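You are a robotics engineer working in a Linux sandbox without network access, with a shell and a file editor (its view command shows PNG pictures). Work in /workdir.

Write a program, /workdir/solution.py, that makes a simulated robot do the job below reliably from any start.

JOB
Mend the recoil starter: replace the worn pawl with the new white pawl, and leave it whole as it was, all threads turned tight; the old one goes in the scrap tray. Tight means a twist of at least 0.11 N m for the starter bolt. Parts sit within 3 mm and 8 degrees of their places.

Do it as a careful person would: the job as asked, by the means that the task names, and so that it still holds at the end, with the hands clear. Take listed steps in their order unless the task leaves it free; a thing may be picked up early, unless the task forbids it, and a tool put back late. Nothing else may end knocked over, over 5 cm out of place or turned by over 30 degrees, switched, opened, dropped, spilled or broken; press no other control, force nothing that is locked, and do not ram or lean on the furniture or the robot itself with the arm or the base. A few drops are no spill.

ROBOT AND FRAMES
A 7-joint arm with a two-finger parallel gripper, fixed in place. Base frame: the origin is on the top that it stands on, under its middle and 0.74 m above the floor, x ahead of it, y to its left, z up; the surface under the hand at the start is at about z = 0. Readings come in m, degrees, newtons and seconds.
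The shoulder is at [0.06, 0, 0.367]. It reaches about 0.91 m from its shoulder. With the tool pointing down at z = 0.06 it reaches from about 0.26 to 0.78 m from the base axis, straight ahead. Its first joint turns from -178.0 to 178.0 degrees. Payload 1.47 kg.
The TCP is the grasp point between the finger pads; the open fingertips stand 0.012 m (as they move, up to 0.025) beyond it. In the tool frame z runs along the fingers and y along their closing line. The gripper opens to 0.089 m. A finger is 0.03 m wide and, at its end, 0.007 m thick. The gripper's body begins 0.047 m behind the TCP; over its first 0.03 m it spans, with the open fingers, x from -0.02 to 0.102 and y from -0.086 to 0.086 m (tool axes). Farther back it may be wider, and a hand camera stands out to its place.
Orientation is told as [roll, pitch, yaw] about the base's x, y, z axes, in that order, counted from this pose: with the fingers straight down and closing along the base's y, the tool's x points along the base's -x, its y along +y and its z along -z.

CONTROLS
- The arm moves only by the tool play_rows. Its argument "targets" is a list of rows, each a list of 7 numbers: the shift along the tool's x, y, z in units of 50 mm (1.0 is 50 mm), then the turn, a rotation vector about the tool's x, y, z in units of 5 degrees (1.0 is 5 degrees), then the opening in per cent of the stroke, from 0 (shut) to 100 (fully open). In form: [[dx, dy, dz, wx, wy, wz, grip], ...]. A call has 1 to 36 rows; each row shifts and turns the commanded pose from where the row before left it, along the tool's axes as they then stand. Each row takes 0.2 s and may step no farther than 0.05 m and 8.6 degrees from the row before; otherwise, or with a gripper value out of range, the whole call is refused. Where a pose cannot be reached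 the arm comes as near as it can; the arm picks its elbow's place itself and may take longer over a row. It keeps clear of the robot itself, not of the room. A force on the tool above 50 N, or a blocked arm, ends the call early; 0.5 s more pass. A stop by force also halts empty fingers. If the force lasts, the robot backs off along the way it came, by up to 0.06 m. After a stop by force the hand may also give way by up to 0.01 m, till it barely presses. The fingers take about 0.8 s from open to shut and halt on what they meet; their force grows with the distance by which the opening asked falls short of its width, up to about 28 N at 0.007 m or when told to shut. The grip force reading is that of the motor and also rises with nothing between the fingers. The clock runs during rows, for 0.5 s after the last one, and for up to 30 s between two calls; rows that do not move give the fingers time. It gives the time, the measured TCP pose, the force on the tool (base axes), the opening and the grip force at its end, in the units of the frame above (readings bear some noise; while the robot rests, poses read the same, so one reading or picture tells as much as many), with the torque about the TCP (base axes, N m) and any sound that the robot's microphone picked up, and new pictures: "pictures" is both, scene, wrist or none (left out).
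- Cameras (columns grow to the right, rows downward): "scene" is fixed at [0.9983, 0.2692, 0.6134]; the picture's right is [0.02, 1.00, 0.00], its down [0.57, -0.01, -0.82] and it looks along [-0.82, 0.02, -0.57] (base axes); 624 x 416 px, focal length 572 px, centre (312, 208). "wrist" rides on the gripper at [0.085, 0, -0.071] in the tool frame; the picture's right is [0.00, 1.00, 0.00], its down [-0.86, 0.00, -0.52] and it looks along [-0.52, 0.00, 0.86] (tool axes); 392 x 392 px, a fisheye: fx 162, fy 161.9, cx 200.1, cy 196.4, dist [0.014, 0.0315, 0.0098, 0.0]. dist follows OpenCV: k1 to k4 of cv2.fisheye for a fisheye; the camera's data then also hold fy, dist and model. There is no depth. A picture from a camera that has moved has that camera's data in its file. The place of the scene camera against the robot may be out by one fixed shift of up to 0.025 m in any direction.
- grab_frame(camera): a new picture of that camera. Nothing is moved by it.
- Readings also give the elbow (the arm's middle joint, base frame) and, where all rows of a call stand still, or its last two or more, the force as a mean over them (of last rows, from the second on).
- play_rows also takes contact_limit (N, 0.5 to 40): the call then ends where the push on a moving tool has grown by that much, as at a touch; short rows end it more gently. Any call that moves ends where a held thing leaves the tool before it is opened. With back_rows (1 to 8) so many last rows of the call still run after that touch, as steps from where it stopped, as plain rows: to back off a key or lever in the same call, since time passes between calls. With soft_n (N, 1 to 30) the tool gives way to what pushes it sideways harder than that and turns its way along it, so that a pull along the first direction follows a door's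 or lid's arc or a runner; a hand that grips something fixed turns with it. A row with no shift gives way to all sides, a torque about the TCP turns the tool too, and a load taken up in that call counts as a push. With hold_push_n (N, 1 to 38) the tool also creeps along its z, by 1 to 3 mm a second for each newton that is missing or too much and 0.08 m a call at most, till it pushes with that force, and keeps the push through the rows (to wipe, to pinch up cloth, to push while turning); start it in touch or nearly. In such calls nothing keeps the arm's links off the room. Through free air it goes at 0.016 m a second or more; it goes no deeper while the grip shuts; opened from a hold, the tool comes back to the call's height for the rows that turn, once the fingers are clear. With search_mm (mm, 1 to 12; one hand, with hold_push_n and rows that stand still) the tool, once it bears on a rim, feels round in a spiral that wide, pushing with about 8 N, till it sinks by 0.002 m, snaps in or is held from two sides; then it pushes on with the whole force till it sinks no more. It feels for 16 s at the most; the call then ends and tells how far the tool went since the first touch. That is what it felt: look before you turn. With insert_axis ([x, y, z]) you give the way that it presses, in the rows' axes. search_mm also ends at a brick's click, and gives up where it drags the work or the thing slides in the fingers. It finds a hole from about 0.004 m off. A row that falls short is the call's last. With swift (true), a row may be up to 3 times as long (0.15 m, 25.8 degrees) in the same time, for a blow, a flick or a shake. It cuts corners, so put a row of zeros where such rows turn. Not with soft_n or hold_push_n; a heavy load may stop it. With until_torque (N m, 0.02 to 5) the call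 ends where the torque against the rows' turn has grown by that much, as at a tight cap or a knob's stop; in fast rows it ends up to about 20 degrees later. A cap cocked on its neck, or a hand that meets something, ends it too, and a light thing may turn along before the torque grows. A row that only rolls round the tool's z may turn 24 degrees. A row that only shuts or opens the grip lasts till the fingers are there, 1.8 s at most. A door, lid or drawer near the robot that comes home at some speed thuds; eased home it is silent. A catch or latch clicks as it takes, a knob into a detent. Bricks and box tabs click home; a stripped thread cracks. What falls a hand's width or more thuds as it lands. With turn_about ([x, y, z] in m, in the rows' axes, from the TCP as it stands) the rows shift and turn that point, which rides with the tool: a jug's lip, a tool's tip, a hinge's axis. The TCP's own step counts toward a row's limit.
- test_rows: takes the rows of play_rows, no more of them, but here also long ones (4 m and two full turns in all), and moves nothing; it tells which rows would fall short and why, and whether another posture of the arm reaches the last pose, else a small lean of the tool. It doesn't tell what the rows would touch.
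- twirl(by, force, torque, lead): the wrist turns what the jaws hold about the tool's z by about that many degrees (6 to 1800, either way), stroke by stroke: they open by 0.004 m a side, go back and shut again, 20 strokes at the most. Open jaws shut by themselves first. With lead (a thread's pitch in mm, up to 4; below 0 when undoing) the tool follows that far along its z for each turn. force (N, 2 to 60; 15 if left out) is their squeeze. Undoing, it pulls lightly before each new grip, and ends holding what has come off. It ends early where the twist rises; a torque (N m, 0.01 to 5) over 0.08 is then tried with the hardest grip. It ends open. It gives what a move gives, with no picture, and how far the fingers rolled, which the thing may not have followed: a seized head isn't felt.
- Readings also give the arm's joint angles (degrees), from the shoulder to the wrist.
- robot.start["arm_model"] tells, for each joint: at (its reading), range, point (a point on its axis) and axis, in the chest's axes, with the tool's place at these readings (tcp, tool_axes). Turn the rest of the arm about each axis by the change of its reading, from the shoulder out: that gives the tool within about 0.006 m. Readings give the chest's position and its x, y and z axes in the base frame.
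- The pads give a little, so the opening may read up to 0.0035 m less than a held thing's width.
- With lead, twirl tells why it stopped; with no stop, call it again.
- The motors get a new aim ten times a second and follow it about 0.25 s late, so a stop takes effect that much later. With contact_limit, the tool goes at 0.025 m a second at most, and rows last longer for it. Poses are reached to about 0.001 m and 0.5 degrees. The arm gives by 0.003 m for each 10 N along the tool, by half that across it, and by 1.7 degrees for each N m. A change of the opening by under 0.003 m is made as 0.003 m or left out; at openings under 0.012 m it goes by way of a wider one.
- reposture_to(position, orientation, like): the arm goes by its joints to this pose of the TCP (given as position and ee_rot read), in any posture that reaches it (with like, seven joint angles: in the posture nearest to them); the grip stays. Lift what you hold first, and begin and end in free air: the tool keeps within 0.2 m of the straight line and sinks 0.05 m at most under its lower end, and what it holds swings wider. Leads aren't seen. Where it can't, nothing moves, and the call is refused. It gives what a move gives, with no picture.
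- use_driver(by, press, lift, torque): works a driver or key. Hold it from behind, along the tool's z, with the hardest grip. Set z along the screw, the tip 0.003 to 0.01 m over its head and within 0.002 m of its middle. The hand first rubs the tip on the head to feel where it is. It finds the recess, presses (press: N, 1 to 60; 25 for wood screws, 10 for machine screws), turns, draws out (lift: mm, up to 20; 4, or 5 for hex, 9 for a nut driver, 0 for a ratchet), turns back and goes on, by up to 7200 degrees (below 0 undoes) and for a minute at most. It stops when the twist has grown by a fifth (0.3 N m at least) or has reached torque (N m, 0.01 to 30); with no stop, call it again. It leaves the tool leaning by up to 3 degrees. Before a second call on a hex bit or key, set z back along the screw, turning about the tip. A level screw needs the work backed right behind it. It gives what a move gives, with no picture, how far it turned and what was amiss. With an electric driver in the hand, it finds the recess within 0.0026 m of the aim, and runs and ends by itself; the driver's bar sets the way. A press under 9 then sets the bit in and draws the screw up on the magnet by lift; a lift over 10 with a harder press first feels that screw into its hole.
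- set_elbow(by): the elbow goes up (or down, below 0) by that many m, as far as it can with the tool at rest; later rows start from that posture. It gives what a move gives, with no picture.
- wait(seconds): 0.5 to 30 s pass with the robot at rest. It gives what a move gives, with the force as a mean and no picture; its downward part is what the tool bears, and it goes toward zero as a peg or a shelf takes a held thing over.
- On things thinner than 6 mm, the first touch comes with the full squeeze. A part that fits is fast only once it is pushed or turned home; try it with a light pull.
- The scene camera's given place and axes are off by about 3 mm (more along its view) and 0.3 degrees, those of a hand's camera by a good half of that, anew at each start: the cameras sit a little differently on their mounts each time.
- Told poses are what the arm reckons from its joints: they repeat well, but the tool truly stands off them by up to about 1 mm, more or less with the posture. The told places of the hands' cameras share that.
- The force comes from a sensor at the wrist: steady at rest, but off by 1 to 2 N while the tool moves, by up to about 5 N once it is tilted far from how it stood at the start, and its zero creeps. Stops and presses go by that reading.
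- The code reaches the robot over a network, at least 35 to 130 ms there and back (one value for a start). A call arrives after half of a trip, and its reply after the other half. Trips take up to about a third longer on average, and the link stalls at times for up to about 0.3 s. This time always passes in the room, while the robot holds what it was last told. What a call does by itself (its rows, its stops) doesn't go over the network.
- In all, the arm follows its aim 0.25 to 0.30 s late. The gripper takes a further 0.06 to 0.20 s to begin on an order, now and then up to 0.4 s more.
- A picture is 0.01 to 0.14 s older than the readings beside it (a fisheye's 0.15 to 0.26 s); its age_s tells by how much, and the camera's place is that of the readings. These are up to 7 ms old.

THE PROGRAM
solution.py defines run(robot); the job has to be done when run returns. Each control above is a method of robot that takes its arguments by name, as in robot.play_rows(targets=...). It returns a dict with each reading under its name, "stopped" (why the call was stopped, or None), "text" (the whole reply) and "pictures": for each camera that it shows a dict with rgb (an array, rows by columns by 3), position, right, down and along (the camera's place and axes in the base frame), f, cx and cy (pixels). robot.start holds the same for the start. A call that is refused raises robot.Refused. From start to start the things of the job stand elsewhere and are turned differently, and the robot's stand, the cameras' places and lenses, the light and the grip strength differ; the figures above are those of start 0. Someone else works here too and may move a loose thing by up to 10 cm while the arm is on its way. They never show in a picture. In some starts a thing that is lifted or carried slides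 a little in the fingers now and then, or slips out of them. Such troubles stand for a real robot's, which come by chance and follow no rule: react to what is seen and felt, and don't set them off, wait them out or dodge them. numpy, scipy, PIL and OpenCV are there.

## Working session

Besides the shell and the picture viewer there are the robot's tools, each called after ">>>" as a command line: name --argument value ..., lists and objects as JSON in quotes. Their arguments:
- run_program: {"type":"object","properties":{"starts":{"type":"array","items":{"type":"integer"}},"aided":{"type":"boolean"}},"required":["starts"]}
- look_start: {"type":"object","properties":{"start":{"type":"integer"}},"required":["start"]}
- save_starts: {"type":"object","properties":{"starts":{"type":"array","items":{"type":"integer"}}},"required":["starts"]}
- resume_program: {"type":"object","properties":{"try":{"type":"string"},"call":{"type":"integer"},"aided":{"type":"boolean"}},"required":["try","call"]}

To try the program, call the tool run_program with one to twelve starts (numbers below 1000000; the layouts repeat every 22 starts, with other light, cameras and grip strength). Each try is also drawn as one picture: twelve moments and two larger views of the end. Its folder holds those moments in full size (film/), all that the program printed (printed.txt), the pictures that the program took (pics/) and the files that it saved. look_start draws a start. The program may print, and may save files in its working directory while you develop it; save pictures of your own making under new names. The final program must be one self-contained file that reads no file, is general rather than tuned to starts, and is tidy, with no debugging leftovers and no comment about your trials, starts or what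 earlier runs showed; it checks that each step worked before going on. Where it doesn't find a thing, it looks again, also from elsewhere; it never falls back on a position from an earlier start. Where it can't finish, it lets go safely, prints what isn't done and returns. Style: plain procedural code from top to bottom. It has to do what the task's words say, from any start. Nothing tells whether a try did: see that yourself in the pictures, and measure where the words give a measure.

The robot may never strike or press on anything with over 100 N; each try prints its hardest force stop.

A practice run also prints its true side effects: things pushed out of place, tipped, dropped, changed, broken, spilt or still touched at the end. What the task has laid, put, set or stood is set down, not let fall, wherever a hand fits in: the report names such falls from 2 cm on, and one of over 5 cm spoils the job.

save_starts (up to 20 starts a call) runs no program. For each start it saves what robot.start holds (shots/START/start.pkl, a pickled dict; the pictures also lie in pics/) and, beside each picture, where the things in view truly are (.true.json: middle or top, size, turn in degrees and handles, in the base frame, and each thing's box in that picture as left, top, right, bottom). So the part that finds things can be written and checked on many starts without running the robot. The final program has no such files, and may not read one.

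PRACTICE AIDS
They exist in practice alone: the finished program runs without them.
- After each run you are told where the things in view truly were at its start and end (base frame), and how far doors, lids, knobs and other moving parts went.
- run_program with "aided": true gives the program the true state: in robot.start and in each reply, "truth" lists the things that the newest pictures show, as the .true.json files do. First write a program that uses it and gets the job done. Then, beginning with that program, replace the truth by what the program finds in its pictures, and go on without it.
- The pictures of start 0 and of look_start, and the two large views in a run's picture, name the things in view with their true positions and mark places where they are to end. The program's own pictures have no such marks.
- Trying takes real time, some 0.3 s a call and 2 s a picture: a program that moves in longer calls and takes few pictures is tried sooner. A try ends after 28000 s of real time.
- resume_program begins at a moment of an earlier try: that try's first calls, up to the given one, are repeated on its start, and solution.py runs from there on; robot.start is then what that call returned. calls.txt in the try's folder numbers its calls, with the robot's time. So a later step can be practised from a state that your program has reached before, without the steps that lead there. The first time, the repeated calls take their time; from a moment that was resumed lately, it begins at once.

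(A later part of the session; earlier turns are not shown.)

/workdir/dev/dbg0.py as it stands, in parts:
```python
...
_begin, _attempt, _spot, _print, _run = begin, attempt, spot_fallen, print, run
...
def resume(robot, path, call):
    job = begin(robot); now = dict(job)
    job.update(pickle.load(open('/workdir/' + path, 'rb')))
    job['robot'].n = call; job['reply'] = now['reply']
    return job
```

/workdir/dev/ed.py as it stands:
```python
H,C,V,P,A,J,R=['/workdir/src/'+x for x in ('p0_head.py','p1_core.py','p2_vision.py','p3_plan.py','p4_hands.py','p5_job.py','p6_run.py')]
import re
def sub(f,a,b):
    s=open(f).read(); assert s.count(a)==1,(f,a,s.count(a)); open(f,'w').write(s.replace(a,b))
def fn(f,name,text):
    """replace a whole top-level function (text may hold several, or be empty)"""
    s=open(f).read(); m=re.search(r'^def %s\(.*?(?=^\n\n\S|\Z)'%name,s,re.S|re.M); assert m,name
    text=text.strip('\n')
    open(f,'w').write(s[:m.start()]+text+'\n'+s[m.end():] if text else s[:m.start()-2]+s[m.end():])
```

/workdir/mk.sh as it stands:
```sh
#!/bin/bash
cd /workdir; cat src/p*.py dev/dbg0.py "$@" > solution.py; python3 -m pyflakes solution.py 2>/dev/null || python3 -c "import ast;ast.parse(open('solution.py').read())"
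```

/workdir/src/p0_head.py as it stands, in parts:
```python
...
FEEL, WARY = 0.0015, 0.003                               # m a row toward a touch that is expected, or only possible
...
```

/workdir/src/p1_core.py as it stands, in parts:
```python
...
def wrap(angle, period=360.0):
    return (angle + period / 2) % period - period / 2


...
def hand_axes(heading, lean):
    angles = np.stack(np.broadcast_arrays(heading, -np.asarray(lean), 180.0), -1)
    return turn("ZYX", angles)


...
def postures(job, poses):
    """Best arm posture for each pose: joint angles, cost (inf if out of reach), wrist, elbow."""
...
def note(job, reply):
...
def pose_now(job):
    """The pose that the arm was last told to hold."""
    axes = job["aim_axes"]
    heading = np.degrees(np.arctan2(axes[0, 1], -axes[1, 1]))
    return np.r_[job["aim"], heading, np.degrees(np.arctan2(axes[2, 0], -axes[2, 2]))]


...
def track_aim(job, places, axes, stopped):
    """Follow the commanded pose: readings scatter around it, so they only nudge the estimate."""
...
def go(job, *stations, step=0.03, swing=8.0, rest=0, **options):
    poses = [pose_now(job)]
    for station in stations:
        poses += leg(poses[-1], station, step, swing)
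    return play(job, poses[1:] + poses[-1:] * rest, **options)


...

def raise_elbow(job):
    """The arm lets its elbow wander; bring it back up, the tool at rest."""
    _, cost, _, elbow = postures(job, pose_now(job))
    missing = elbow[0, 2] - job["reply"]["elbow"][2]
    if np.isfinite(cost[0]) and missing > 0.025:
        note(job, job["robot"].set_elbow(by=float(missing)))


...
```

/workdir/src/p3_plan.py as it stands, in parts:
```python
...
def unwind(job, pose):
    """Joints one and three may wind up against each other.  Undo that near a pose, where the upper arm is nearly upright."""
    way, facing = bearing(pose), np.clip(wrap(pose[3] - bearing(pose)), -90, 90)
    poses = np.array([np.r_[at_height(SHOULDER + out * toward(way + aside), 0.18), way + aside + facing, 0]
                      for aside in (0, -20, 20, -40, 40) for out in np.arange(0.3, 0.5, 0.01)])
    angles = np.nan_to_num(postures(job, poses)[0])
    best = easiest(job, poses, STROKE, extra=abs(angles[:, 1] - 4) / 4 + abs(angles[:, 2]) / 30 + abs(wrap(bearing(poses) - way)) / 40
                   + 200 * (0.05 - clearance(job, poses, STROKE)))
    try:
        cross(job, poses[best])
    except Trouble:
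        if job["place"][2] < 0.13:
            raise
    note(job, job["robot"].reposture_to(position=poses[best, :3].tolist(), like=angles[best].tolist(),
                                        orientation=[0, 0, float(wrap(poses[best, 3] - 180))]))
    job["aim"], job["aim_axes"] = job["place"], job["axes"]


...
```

```bash
cd /workdir; cat > /tmp/ed6.py <<'EOF'
exec(open('/workdir/dev/ed.py').read())
fn(C, 'raise_elbow', '''def reposture(job, pose, angles):
    """Go to a pose by the joints, in the posture nearest to those angles."""
    axes = hand_axes(*pose[3:])
    orientation = Rotation.from_matrix(axes @ np.diag([-1.0, 1.0, -1.0])).as_euler("xyz", degrees=True)
    note(job, job["robot"].reposture_to(position=pose[:3].tolist(), orientation=orientation.tolist(), like=angles.tolist()))
    track_aim(job, pose[None, :3], axes[None], None)


def square_up(job):
    """The arm lets its elbow sink and, when folded, its shoulder twist toward the wrist.  Undo both, the tool at rest."""
    _, cost, _, elbow = postures(job, pose_now(job))
    missing = elbow[0, 2] - job["reply"]["elbow"][2]
    if np.isfinite(cost[0]) and missing > 0.025:
        note(job, job["robot"].set_elbow(by=float(missing)))
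    angles, most = np.array(job["reply"]["joint angles"]), 80
    while angles[3] > 155 and 25 < abs(angles[2]) <= most:
        reposture(job, pose_now(job), angles + np.sign(angles[2]) * np.array([25, 0, -25, 0, 0, 0, 0]))
        angles, most = np.array(job["reply"]["joint angles"]), abs(angles[2]) - 5
''')
for f in (P,):
    s = open(f).read(); open(f, 'w').write(s.replace('raise_elbow', 'square_up'))
sub(P, """    note(job, job["robot"].reposture_to(position=poses[best, :3].tolist(), like=angles[best].tolist(),
                                        orientation=[0, 0, float(wrap(poses[best, 3] - 180))]))
    job["aim"], job["aim_axes"] = job["place"], job["axes"]
""", """    reposture(job, poses[best], angles[best])
""")
EOF
python3 /tmp/ed6.py; grep "STEP scrap" runs/043_start54/log.txt; n=$(grep "STEP scrap" runs/043_start54/log.txt | awk '{print $NF}'); cat > dev/e18.py <<EOF

def run(robot):
    job = resume(robot, 'runs/043_start54/job_$n.pkl', 156)
    note(job, robot.start); job['aim'], job['aim_axes'] = job['place'], job['axes']; job['opening'] = .021
    def st(tag): _print(tag, job['reply']['time'], job['place'], job['reply']['ee_rot'], job['reply']['joint angles'], job['reply']['stopped'])
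    st('start'); square_up(job); st('square')
    for k in range(2):
        go(job, np.array([0.1633, -0.221, 0.07, -136.2, 0]), step=WARY, contact_limit=4); st('down')
        go(job, np.array([0.1633, -0.221, 0.11, -136.2, 0]), step=WARY, contact_limit=4); st('up')
    _print(open('log.txt').read().split('#')[0])
EOF
./mk.sh dev/e18.py && ./ck | grep -v '^[[0]'
```

```text
STEP scrap_pawl call 152
unused []
smoke ok
```

>>> resume_program --try "043_start54" --call 156 --aided true

```text
start 54: the program ran to its end; ended at 369 s after 6 calls; force stops 0; side effects: none; picture: runs/045_start54/film.png
truly, at the start (base frame, m): recoil starter middle [0.13, -0.223, 0.031], turned -48.0 degrees; white pawl middle [0.514, -0.603, 0.011], turned 73.0 degrees; guide plate middle [0.125, -0.217, 0.051], turned -48.0 degrees; brake washer middle [0.125, -0.217, 0.059], turned -48.0 degrees; starter bolt middle [0.125, -0.217, 0.057], turned -48.0 degrees; worn pawl middle [0.153, -0.23, 0.032], turned -48.0 degrees; scrap top [0.372, -0.277, 0.004], turned 115.0 degrees; starter leaflet middle [0.591, -0.084, 0.133], turned -60.0 degrees; scrap tray middle [0.372, -0.277, 0.015], turned 115.0 degrees
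truly, at the end (base frame, m): recoil starter middle [0.131, -0.223, 0.031], turned -48.0 degrees; white pawl middle [0.097, -0.203, 0.032], turned 132.0 degrees; white pawl middle [0.277, -0.422, 0.006], turned 146.0 degrees; guide plate middle [0.386, -0.43, 0.007], turned -8.0 degrees; brake washer middle [0.29, -0.332, 0.003], turned 64.0 degrees; starter bolt middle [0.354, -0.527, 0.022], turned -30.0 degrees; worn pawl middle [0.153, -0.23, 0.032], turned -48.0 degrees; scrap top [0.372, -0.277, 0.004], turned 115.0 degrees; scrap tray middle [0.372, -0.277, 0.015], turned 115.0 degrees; pawl block middle [0.364, -0.521, 0.008], turned -59.0 degrees; starter leaflet middle [0.591, -0.084, 0.133], turned -60.0 degrees
start 353.0 [ 0.1638 -0.221   0.1067] [-0.1, 0.1, 43.6] [-100.0, -11.3, 44.5, 173.3, 28.5, 16.6, 52.9] None
square 355.4 [ 0.1638 -0.221   0.1067] [-0.1, 0.1, 43.6] [-72.9, -9.3, 10.2, 174.3, 6.2, 14.8, 67.6] None
down 358.6 [ 0.1639 -0.2214  0.0701] [-0.1, 0.1, 43.6] [-73.6, 4.4, 5.5, 172.8, -10.2, 2.7, 78.5] None
up 362.0 [ 0.1639 -0.2209  0.1112] [-0.1, 0.1, 43.6] [-72.7, -10.8, 10.2, 174.4, 6.6, 16.2, 67.4] None
down 365.4 [ 0.1641 -0.2213  0.0709] [-0.1, 0.1, 43.6] [-73.9, 4.2, 6.0, 172.9, -9.8, 2.8, 78.3] None
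up 368.8 [ 0.1637 -0.221   0.1097] [-0.1, 0.1, 43.6] [-72.9, -10.4, 10.3, 174.4, 6.6, 15.7, 67.3] None
REPOSTURE [-100.  -11.   44.  173.   28.   17.   53.] [-85. -10.  25. 174.  16.  15.  61.] None dev xy 1 z -0..1
REPOSTURE [-85. -10.  25. 174.  16.  15.  61.] [-73.  -9.  10. 174.   6.  15.  68.] None dev xy 0 z 0..0
```

```bash
cd /workdir && cat > /tmp/ed7.py <<'EOF'
exec(open('/workdir/dev/ed.py').read())
fn(C, 'reposture', '''def reposture(job, pose, angles):
    """Go to a pose by the joints, in the posture nearest to those angles, if the arm can."""
    axes = hand_axes(*pose[3:])
    orientation = Rotation.from_matrix(axes @ np.diag([-1.0, 1.0, -1.0])).as_euler("xyz", degrees=True)
    try:
        note(job, job["robot"].reposture_to(position=pose[:3].tolist(), orientation=orientation.tolist(), like=angles.tolist()))
    except job["robot"].Refused:
        return
    track_aim(job, pose[None, :3], axes[None], None)
''')
EOF
python3 /tmp/ed7.py; ./mk.sh dev/e0.py && ./ck | grep -v '^[[0]'
```

```text
unused []
smoke ok
```

>>> run_program --starts '[50,51,54,57,59,60,61,62,63,64,65]' --aided true

```text
start 50: the program ran to its end; ended at 631 s after 295 calls; force stops 0; side effects: none; picture: runs/046_start50/film.png
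truly, at the start (base frame, m): recoil starter middle [0.295, 0.364, 0.031], turned -8.0 degrees; white pawl middle [0.602, 0.495, 0.011], turned 87.0 degrees; guide plate middle [0.287, 0.365, 0.051], turned -8.0 degrees; brake washer middle [0.287, 0.365, 0.059], turned -8.0 degrees; starter bolt middle [0.287, 0.365, 0.057], turned -8.0 degrees; scrap top [0.445, 0.586, 0.004], turned 37.0 degrees; starter leaflet middle [0.007, 0.49, 0.133], turned 32.0 degrees; length of timber middle [-0.236, 0.279, 0.019], turned 124.0 degrees
truly, at the end (base frame, m): recoil starter middle [0.295, 0.363, 0.031], turned -8.0 degrees; white pawl middle [0.317, 0.372, 0.032], turned -10.0 degrees; guide plate middle [0.287, 0.365, 0.051], turned -9.0 degrees; brake washer middle [0.287, 0.365, 0.059], turned -9.0 degrees; starter bolt middle [0.287, 0.365, 0.057], turned 84.0 degrees; worn pawl middle [0.446, 0.584, 0.011], turned -122.0 degrees; scrap top [0.445, 0.586, 0.004], turned 37.0 degrees; pawl block middle [0.504, 0.456, 0.008], turned 36.0 degrees; scrap tray middle [0.445, 0.586, 0.015], turned 37.0 degrees; starter leaflet middle [0.007, 0.49, 0.133], turned 32.0 degrees
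The bolt is tightened to 0.16 N m.
The starter is mended.

start 51: the program ran to its end; ended at 677 s after 321 calls; force stops 0; side effects: none; picture: runs/046_start51/film.png
truly, at the start (base frame, m): recoil starter middle [0.377, 0.257, 0.031], turned 35.0 degrees; white pawl middle [0.576, 0.325, 0.011], turned 83.0 degrees; guide plate middle [0.371, 0.252, 0.051], turned 35.0 degrees; brake washer middle [0.371, 0.252, 0.059], turned 35.0 degrees; starter bolt middle [0.371, 0.252, 0.057], turned 35.0 degrees; worn pawl middle [0.388, 0.279, 0.032], turned 35.0 degrees; scrap top [0.497, 0.511, 0.004], turned 31.0 degrees; starter leaflet middle [0.038, 0.533, 0.133], turned 23.0 degrees; scrap tray middle [0.497, 0.511, 0.015], turned 31.0 degrees; pawl block middle [0.543, 0.375, 0.008], turned 31.0 degrees
truly, at the end (base frame, m): recoil starter middle [0.377, 0.257, 0.031], turned 34.0 degrees; white pawl middle [0.387, 0.278, 0.032], turned 35.0 degrees; guide plate middle [0.37, 0.252, 0.051], turned 34.0 degrees; brake washer middle [0.37, 0.252, 0.059], turned 33.0 degrees; starter bolt middle [0.37, 0.252, 0.057], turned 123.0 degrees; worn pawl middle [0.498, 0.512, 0.011], turned -41.0 degrees; scrap top [0.497, 0.511, 0.004], turned 31.0 degrees; pawl block middle [0.542, 0.375, 0.008], turned 30.0 degrees; scrap tray middle [0.497, 0.511, 0.015], turned 31.0 degrees; starter leaflet middle [0.038, 0.533, 0.133], turned 23.0 degrees
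The bolt is tightened to 0.16 N m.
The starter is mended.

start 54: the program ran to its end; ended at 750 s after 348 calls; force stops 0; side effects: none; picture: runs/046_start54/film.png
truly, at the start (base frame, m): recoil starter middle [0.13, -0.223, 0.031], turned -48.0 degrees; white pawl middle [0.514, -0.603, 0.011], turned 73.0 degrees; guide plate middle [0.125, -0.217, 0.051], turned -48.0 degrees; brake washer middle [0.125, -0.217, 0.059], turned -48.0 degrees; starter bolt middle [0.125, -0.217, 0.057], turned -48.0 degrees; worn pawl middle [0.153, -0.23, 0.032], turned -48.0 degrees; scrap top [0.372, -0.277, 0.004], turned 115.0 degrees; starter leaflet middle [0.591, -0.084, 0.133], turned -60.0 degrees; scrap tray middle [0.372, -0.277, 0.015], turned 115.0 degrees
truly, at the end (base frame, m): recoil starter middle [0.129, -0.222, 0.031], turned -49.0 degrees; white pawl middle [0.152, -0.231, 0.032], turned -50.0 degrees; guide plate middle [0.124, -0.216, 0.051], turned -49.0 degrees; brake washer middle [0.124, -0.217, 0.059], turned 71.0 degrees; starter bolt middle [0.124, -0.216, 0.057], turned 69.0 degrees; worn pawl middle [0.372, -0.278, 0.011], turned 34.0 degrees; scrap top [0.372, -0.277, 0.004], turned 115.0 degrees; scrap tray middle [0.372, -0.277, 0.015], turned 115.0 degrees; pawl block middle [0.365, -0.521, 0.008], turned -59.0 degrees
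plate slipped from the fingers
washer slipped from the fingers
The bolt is tightened to 0.18 N m.
The starter is mended.

start 57: the program ran to its end; ended at 1030 s after 497 calls; force stops 0; side effects: none; picture: runs/046_start57/film.png
truly, at the start (base frame, m): recoil starter middle [0.329, -0.409, 0.031], turned 43.0 degrees; white pawl middle [0.2, 0.092, 0.011], turned 18.0 degrees; guide plate middle [0.323, -0.414, 0.051], turned 43.0 degrees; brake washer middle [0.323, -0.414, 0.059], turned 43.0 degrees; starter bolt middle [0.323, -0.414, 0.057], turned 43.0 degrees; worn pawl middle [0.336, -0.386, 0.032], turned 43.0 degrees; scrap top [0.231, -0.138, 0.004], turned 163.0 degrees; scrap tray middle [0.231, -0.138, 0.015], turned 163.0 degrees; pawl block middle [0.256, 0.066, 0.008], turned 124.0 degrees
truly, at the end (base frame, m): recoil starter middle [0.33, -0.409, 0.031], turned 43.0 degrees; white pawl middle [0.311, -0.443, 0.032], turned -136.0 degrees; guide plate middle [0.325, -0.415, 0.051], turned 42.0 degrees; brake washer middle [0.324, -0.414, 0.059], turned 36.0 degrees; starter bolt middle [0.324, -0.414, 0.057], turned -95.0 degrees; worn pawl middle [0.225, -0.139, 0.01], turned 132.0 degrees; scrap top [0.231, -0.138, 0.004], turned 163.0 degrees; starter leaflet middle [0.022, -0.407, 0.133], turned 92.0 degrees; scrap tray middle [0.231, -0.138, 0.015], turned 163.0 degrees; length of timber middle [0.168, -0.747, 0.019], turned -169.0 degrees
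bolt does not go into its place
washer is not in the fingers
The bolt is tightened to 0.16 N m.
The starter is mended.

start 59: the program ran to its end; ended at 616 s after 282 calls; force stops 0; side effects: none; picture: runs/046_start59/film.png
truly, at the start (base frame, m): recoil starter middle [0.334, 0.089, 0.031], turned 3.0 degrees; white pawl middle [0.498, -0.085, 0.006], turned 100.0 degrees; guide plate middle [0.326, 0.088, 0.051], turned 3.0 degrees; brake washer middle [0.326, 0.088, 0.059], turned 3.0 degrees; starter bolt middle [0.326, 0.088, 0.057], turned 3.0 degrees; scrap top [0.665, 0.133, 0.004], turned -5.0 degrees; starter leaflet middle [0.314, 0.403, 0.133], turned 1.0 degrees
truly, at the end (base frame, m): recoil starter middle [0.334, 0.09, 0.031], turned 2.0 degrees; white pawl middle [0.355, 0.102, 0.032], turned 2.0 degrees; guide plate middle [0.326, 0.089, 0.051], turned 2.0 degrees; brake washer middle [0.327, 0.09, 0.059], turned 2.0 degrees; starter bolt middle [0.326, 0.09, 0.057], turned 102.0 degrees; worn pawl middle [0.662, 0.147, 0.01], turned 4.0 degrees; scrap top [0.665, 0.133, 0.004], turned -5.0 degrees; pawl block middle [0.532, -0.056, 0.008], turned -13.0 degrees; starter leaflet middle [0.314, 0.403, 0.133], turned 1.0 degrees; scrap tray middle [0.665, 0.133, 0.015], turned -5.0 degrees
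The bolt is tightened to 0.18 N m.
The starter is mended.

start 60: the program ran to its end; ended at 669 s after 297 calls; force stops 0; side effects: none; picture: runs/046_start60/film.png
truly, at the start (base frame, m): recoil starter middle [0.253, -0.161, 0.031], turned -80.0 degrees; white pawl middle [0.41, -0.34, 0.011], turned 152.0 degrees; guide plate middle [0.252, -0.153, 0.051], turned -80.0 degrees; brake washer middle [0.252, -0.153, 0.059], turned -80.0 degrees; starter bolt middle [0.252, -0.153, 0.057], turned -80.0 degrees; scrap top [0.592, -0.328, 0.004], turned -45.0 degrees; pawl block middle [0.472, -0.407, 0.008], turned -45.0 degrees
truly, at the end (base frame, m): recoil starter middle [0.253, -0.16, 0.031], turned -81.0 degrees; white pawl middle [0.268, -0.18, 0.032], turned -82.0 degrees; guide plate middle [0.252, -0.152, 0.051], turned -82.0 degrees; brake washer middle [0.252, -0.152, 0.059], turned -82.0 degrees; starter bolt middle [0.252, -0.152, 0.057], turned 45.0 degrees; worn pawl middle [0.593, -0.33, 0.011], turned -120.0 degrees; scrap top [0.592, -0.328, 0.004], turned -45.0 degrees; starter leaflet middle [0.545, 0.039, 0.133], turned -53.0 degrees; pawl block middle [0.472, -0.407, 0.008], turned -45.0 degrees; scrap tray middle [0.592, -0.328, 0.015], turned -45.0 degrees
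The bolt is tightened to 0.16 N m.
The starter is mended.

start 61: the program ran to its end; ended at 790 s after 395 calls; force stops 0; side effects: none; picture: runs/046_start61/film.png
truly, at the start (base frame, m): recoil starter middle [0.302, 0.129, 0.031], turned 47.0 degrees; white pawl middle [0.286, 0.094, 0.032], turned -133.0 degrees; white pawl middle [0.519, -0.028, 0.011], turned -116.0 degrees; guide plate middle [0.297, 0.123, 0.051], turned 47.0 degrees; brake washer middle [0.297, 0.123, 0.059], turned 47.0 degrees; starter bolt middle [0.297, 0.123, 0.057], turned 47.0 degrees; scrap top [0.565, 0.129, 0.004], turned -86.0 degrees; scrap tray middle [0.565, 0.129, 0.015], turned -86.0 degrees
truly, at the end (base frame, m): recoil starter middle [0.302, 0.128, 0.031], turned 47.0 degrees; white pawl middle [0.307, 0.151, 0.032], turned 47.0 degrees; guide plate middle [0.296, 0.122, 0.051], turned 47.0 degrees; brake washer middle [0.296, 0.122, 0.059], turned 46.0 degrees; starter bolt middle [0.296, 0.122, 0.057], turned 167.0 degrees; worn pawl middle [0.564, 0.129, 0.011], turned 105.0 degrees; scrap top [0.565, 0.129, 0.004], turned -86.0 degrees; scrap tray middle [0.565, 0.129, 0.015], turned -86.0 degrees; starter leaflet middle [0.367, 0.453, 0.133], turned 4.0 degrees; pawl block middle [0.657, 0.091, 0.008], turned 4.0 degrees; length of timber middle [-0.059, 0.354, 0.019], turned 90.0 degrees
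plate does not go into its place
The bolt is tightened to 0.20 N m.
The starter is mended.

start 62: the program ran to its end; ended at 660 s after 303 calls; force stops 0; side effects: none; picture: runs/046_start62/film.png
truly, at the start (base frame, m): recoil starter middle [0.371, 0.163, 0.031], turned 80.0 degrees; white pawl middle [0.572, 0.278, 0.011], turned 111.0 degrees; guide plate middle [0.369, 0.155, 0.051], turned 80.0 degrees; brake washer middle [0.369, 0.155, 0.059], turned 80.0 degrees; starter bolt middle [0.369, 0.155, 0.057], turned 80.0 degrees; worn pawl middle [0.363, 0.186, 0.032], turned 80.0 degrees; scrap top [0.586, 0.341, 0.004], turned 14.0 degrees; starter leaflet middle [0.24, 0.505, 0.133], turned 19.0 degrees; scrap tray middle [0.586, 0.341, 0.015], turned 14.0 degrees; pawl block middle [0.592, 0.198, 0.008], turned 14.0 degrees
truly, at the end (base frame, m): recoil starter middle [0.371, 0.163, 0.031], turned 79.0 degrees; guide plate middle [0.369, 0.155, 0.051], turned 79.0 degrees; brake washer middle [0.37, 0.156, 0.059], turned 79.0 degrees; starter bolt middle [0.369, 0.155, 0.057], turned 167.0 degrees; worn pawl middle [0.586, 0.339, 0.011], turned 124.0 degrees; scrap top [0.586, 0.341, 0.004], turned 14.0 degrees; pawl block middle [0.592, 0.197, 0.008], turned 14.0 degrees; scrap tray middle [0.586, 0.341, 0.015], turned 14.0 degrees; starter leaflet middle [0.24, 0.505, 0.133], turned 19.0 degrees
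The bolt is tightened to 0.20 N m.
The starter is mended.

start 63: the program ran to its end; ended at 666 s after 296 calls; force stops 0; side effects: none; picture: runs/046_start63/film.png
truly, at the start (base frame, m): recoil starter middle [0.251, -0.116, 0.031], turned -51.0 degrees; white pawl middle [0.106, -0.294, 0.011], turned -124.0 degrees; guide plate middle [0.246, -0.109, 0.051], turned -51.0 degrees; brake washer middle [0.246, -0.109, 0.059], turned -51.0 degrees; starter bolt middle [0.246, -0.109, 0.057], turned -51.0 degrees; worn pawl middle [0.273, -0.124, 0.032], turned -51.0 degrees; scrap top [0.419, -0.28, 0.004], turned -56.0 degrees; pawl block middle [0.286, -0.333, 0.008], turned -56.0 degrees; scrap tray middle [0.419, -0.28, 0.015], turned -56.0 degrees
truly, at the end (base frame, m): recoil starter middle [0.25, -0.116, 0.031], turned -51.0 degrees; white pawl middle [0.273, -0.126, 0.032], turned -53.0 degrees; guide plate middle [0.246, -0.11, 0.051], turned -51.0 degrees; brake washer middle [0.246, -0.11, 0.059], turned -53.0 degrees; starter bolt middle [0.245, -0.11, 0.057], turned 52.0 degrees; worn pawl middle [0.421, -0.28, 0.011], turned -127.0 degrees; scrap top [0.419, -0.28, 0.004], turned -56.0 degrees; starter leaflet middle [0.421, 0.041, 0.133], turned -56.0 degrees; pawl block middle [0.286, -0.333, 0.008], turned -56.0 degrees; scrap tray middle [0.419, -0.28, 0.015], turned -56.0 degrees
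The bolt is tightened to 0.20 N m.
The starter is mended.

start 64: the program ran to its end; ended at 644 s after 300 calls; force stops 0; side effects: none; picture: runs/046_start64/film.png
truly, at the start (base frame, m): recoil starter middle [0.283, 0.202, 0.031], turned -34.0 degrees; white pawl middle [0.667, 0.177, 0.011], turned -110.0 degrees; guide plate middle [0.276, 0.207, 0.051], turned -34.0 degrees; brake washer middle [0.276, 0.207, 0.059], turned -34.0 degrees; starter bolt middle [0.276, 0.207, 0.057], turned -34.0 degrees; scrap top [0.627, 0.297, 0.004], turned 8.0 degrees; pawl block middle [0.617, 0.154, 0.008], turned 8.0 degrees; starter leaflet middle [0.186, 0.461, 0.133], turned 12.0 degrees
truly, at the end (base frame, m): recoil starter middle [0.282, 0.202, 0.031], turned -33.0 degrees; white pawl middle [0.306, 0.2, 0.032], turned -34.0 degrees; guide plate middle [0.275, 0.206, 0.051], turned -33.0 degrees; brake washer middle [0.275, 0.206, 0.059], turned -33.0 degrees; starter bolt middle [0.275, 0.206, 0.057], turned 65.0 degrees; worn pawl middle [0.628, 0.297, 0.011], turned -60.0 degrees; scrap top [0.627, 0.297, 0.004], turned 8.0 degrees; starter leaflet middle [0.186, 0.461, 0.133], turned 12.0 degrees; pawl block middle [0.617, 0.154, 0.008], turned 8.0 degrees; scrap tray middle [0.627, 0.297, 0.015], turned 8.0 degrees; length of timber middle [-0.119, 0.35, 0.019], turned 95.0 degrees
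The bolt is tightened to 0.17 N m.
The starter is mended.

start 65: the program ran to its end; ended at 690 s after 300 calls; force stops 0; side effects: none; picture: runs/046_start65/film.png
truly, at the start (base frame, m): recoil starter middle [0.228, -0.152, 0.031], turned -48.0 degrees; white pawl middle [0.259, -0.308, 0.011], turned 146.0 degrees; guide plate middle [0.223, -0.146, 0.051], turned -48.0 degrees; brake washer middle [0.223, -0.146, 0.059], turned -48.0 degrees; starter bolt middle [0.223, -0.146, 0.057], turned -48.0 degrees; worn pawl middle [0.251, -0.159, 0.032], turned -48.0 degrees; scrap top [0.456, -0.31, 0.004], turned -48.0 degrees; starter leaflet middle [0.424, 0.034, 0.133], turned -60.0 degrees; scrap tray middle [0.456, -0.31, 0.015], turned -48.0 degrees
truly, at the end (base frame, m): recoil starter middle [0.226, -0.153, 0.031], turned -48.0 degrees; white pawl middle [0.249, -0.16, 0.032], turned -48.0 degrees; guide plate middle [0.22, -0.147, 0.051], turned -48.0 degrees; brake washer middle [0.221, -0.147, 0.059], turned -49.0 degrees; starter bolt middle [0.221, -0.147, 0.057], turned 41.0 degrees; worn pawl middle [0.466, -0.3, 0.01], turned -44.0 degrees; scrap top [0.456, -0.31, 0.004], turned -48.0 degrees; starter leaflet middle [0.424, 0.034, 0.133], turned -60.0 degrees; pawl block middle [0.332, -0.381, 0.008], turned -48.0 degrees; scrap tray middle [0.456, -0.31, 0.015], turned -48.0 degrees
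The bolt is tightened to 0.17 N m.
The starter is mended.
```

```bash
cd /workdir && cat src/p*.py > solution.py && ./ck && wc solution.py
```

```text
unused []
[ 0.66602533  0.13316673  0.         -4.81166371  0.        ] [0.61359999 0.03219772 0.099      3.32860803 0.        ] 155
[(array([ 0.682, -0.01 ,  0.   ]), np.float64(74.0789253414494))] 0.19034028053283691
[ 6.72986021e-01 -7.30604241e-03  2.51200000e-02  3.44125655e+02
  0.00000000e+00]
[ 6.82000000e-01 -1.00000000e-02  2.60000000e-02  3.44078925e+02
  0.00000000e+00]
0.024805307388305664
[ 4.82279031e-01  1.50034374e-01  2.47285714e-02  1.98536791e+01
 -2.64845620e-19]
smoke ok
 1790 10819 87281 solution.py
```

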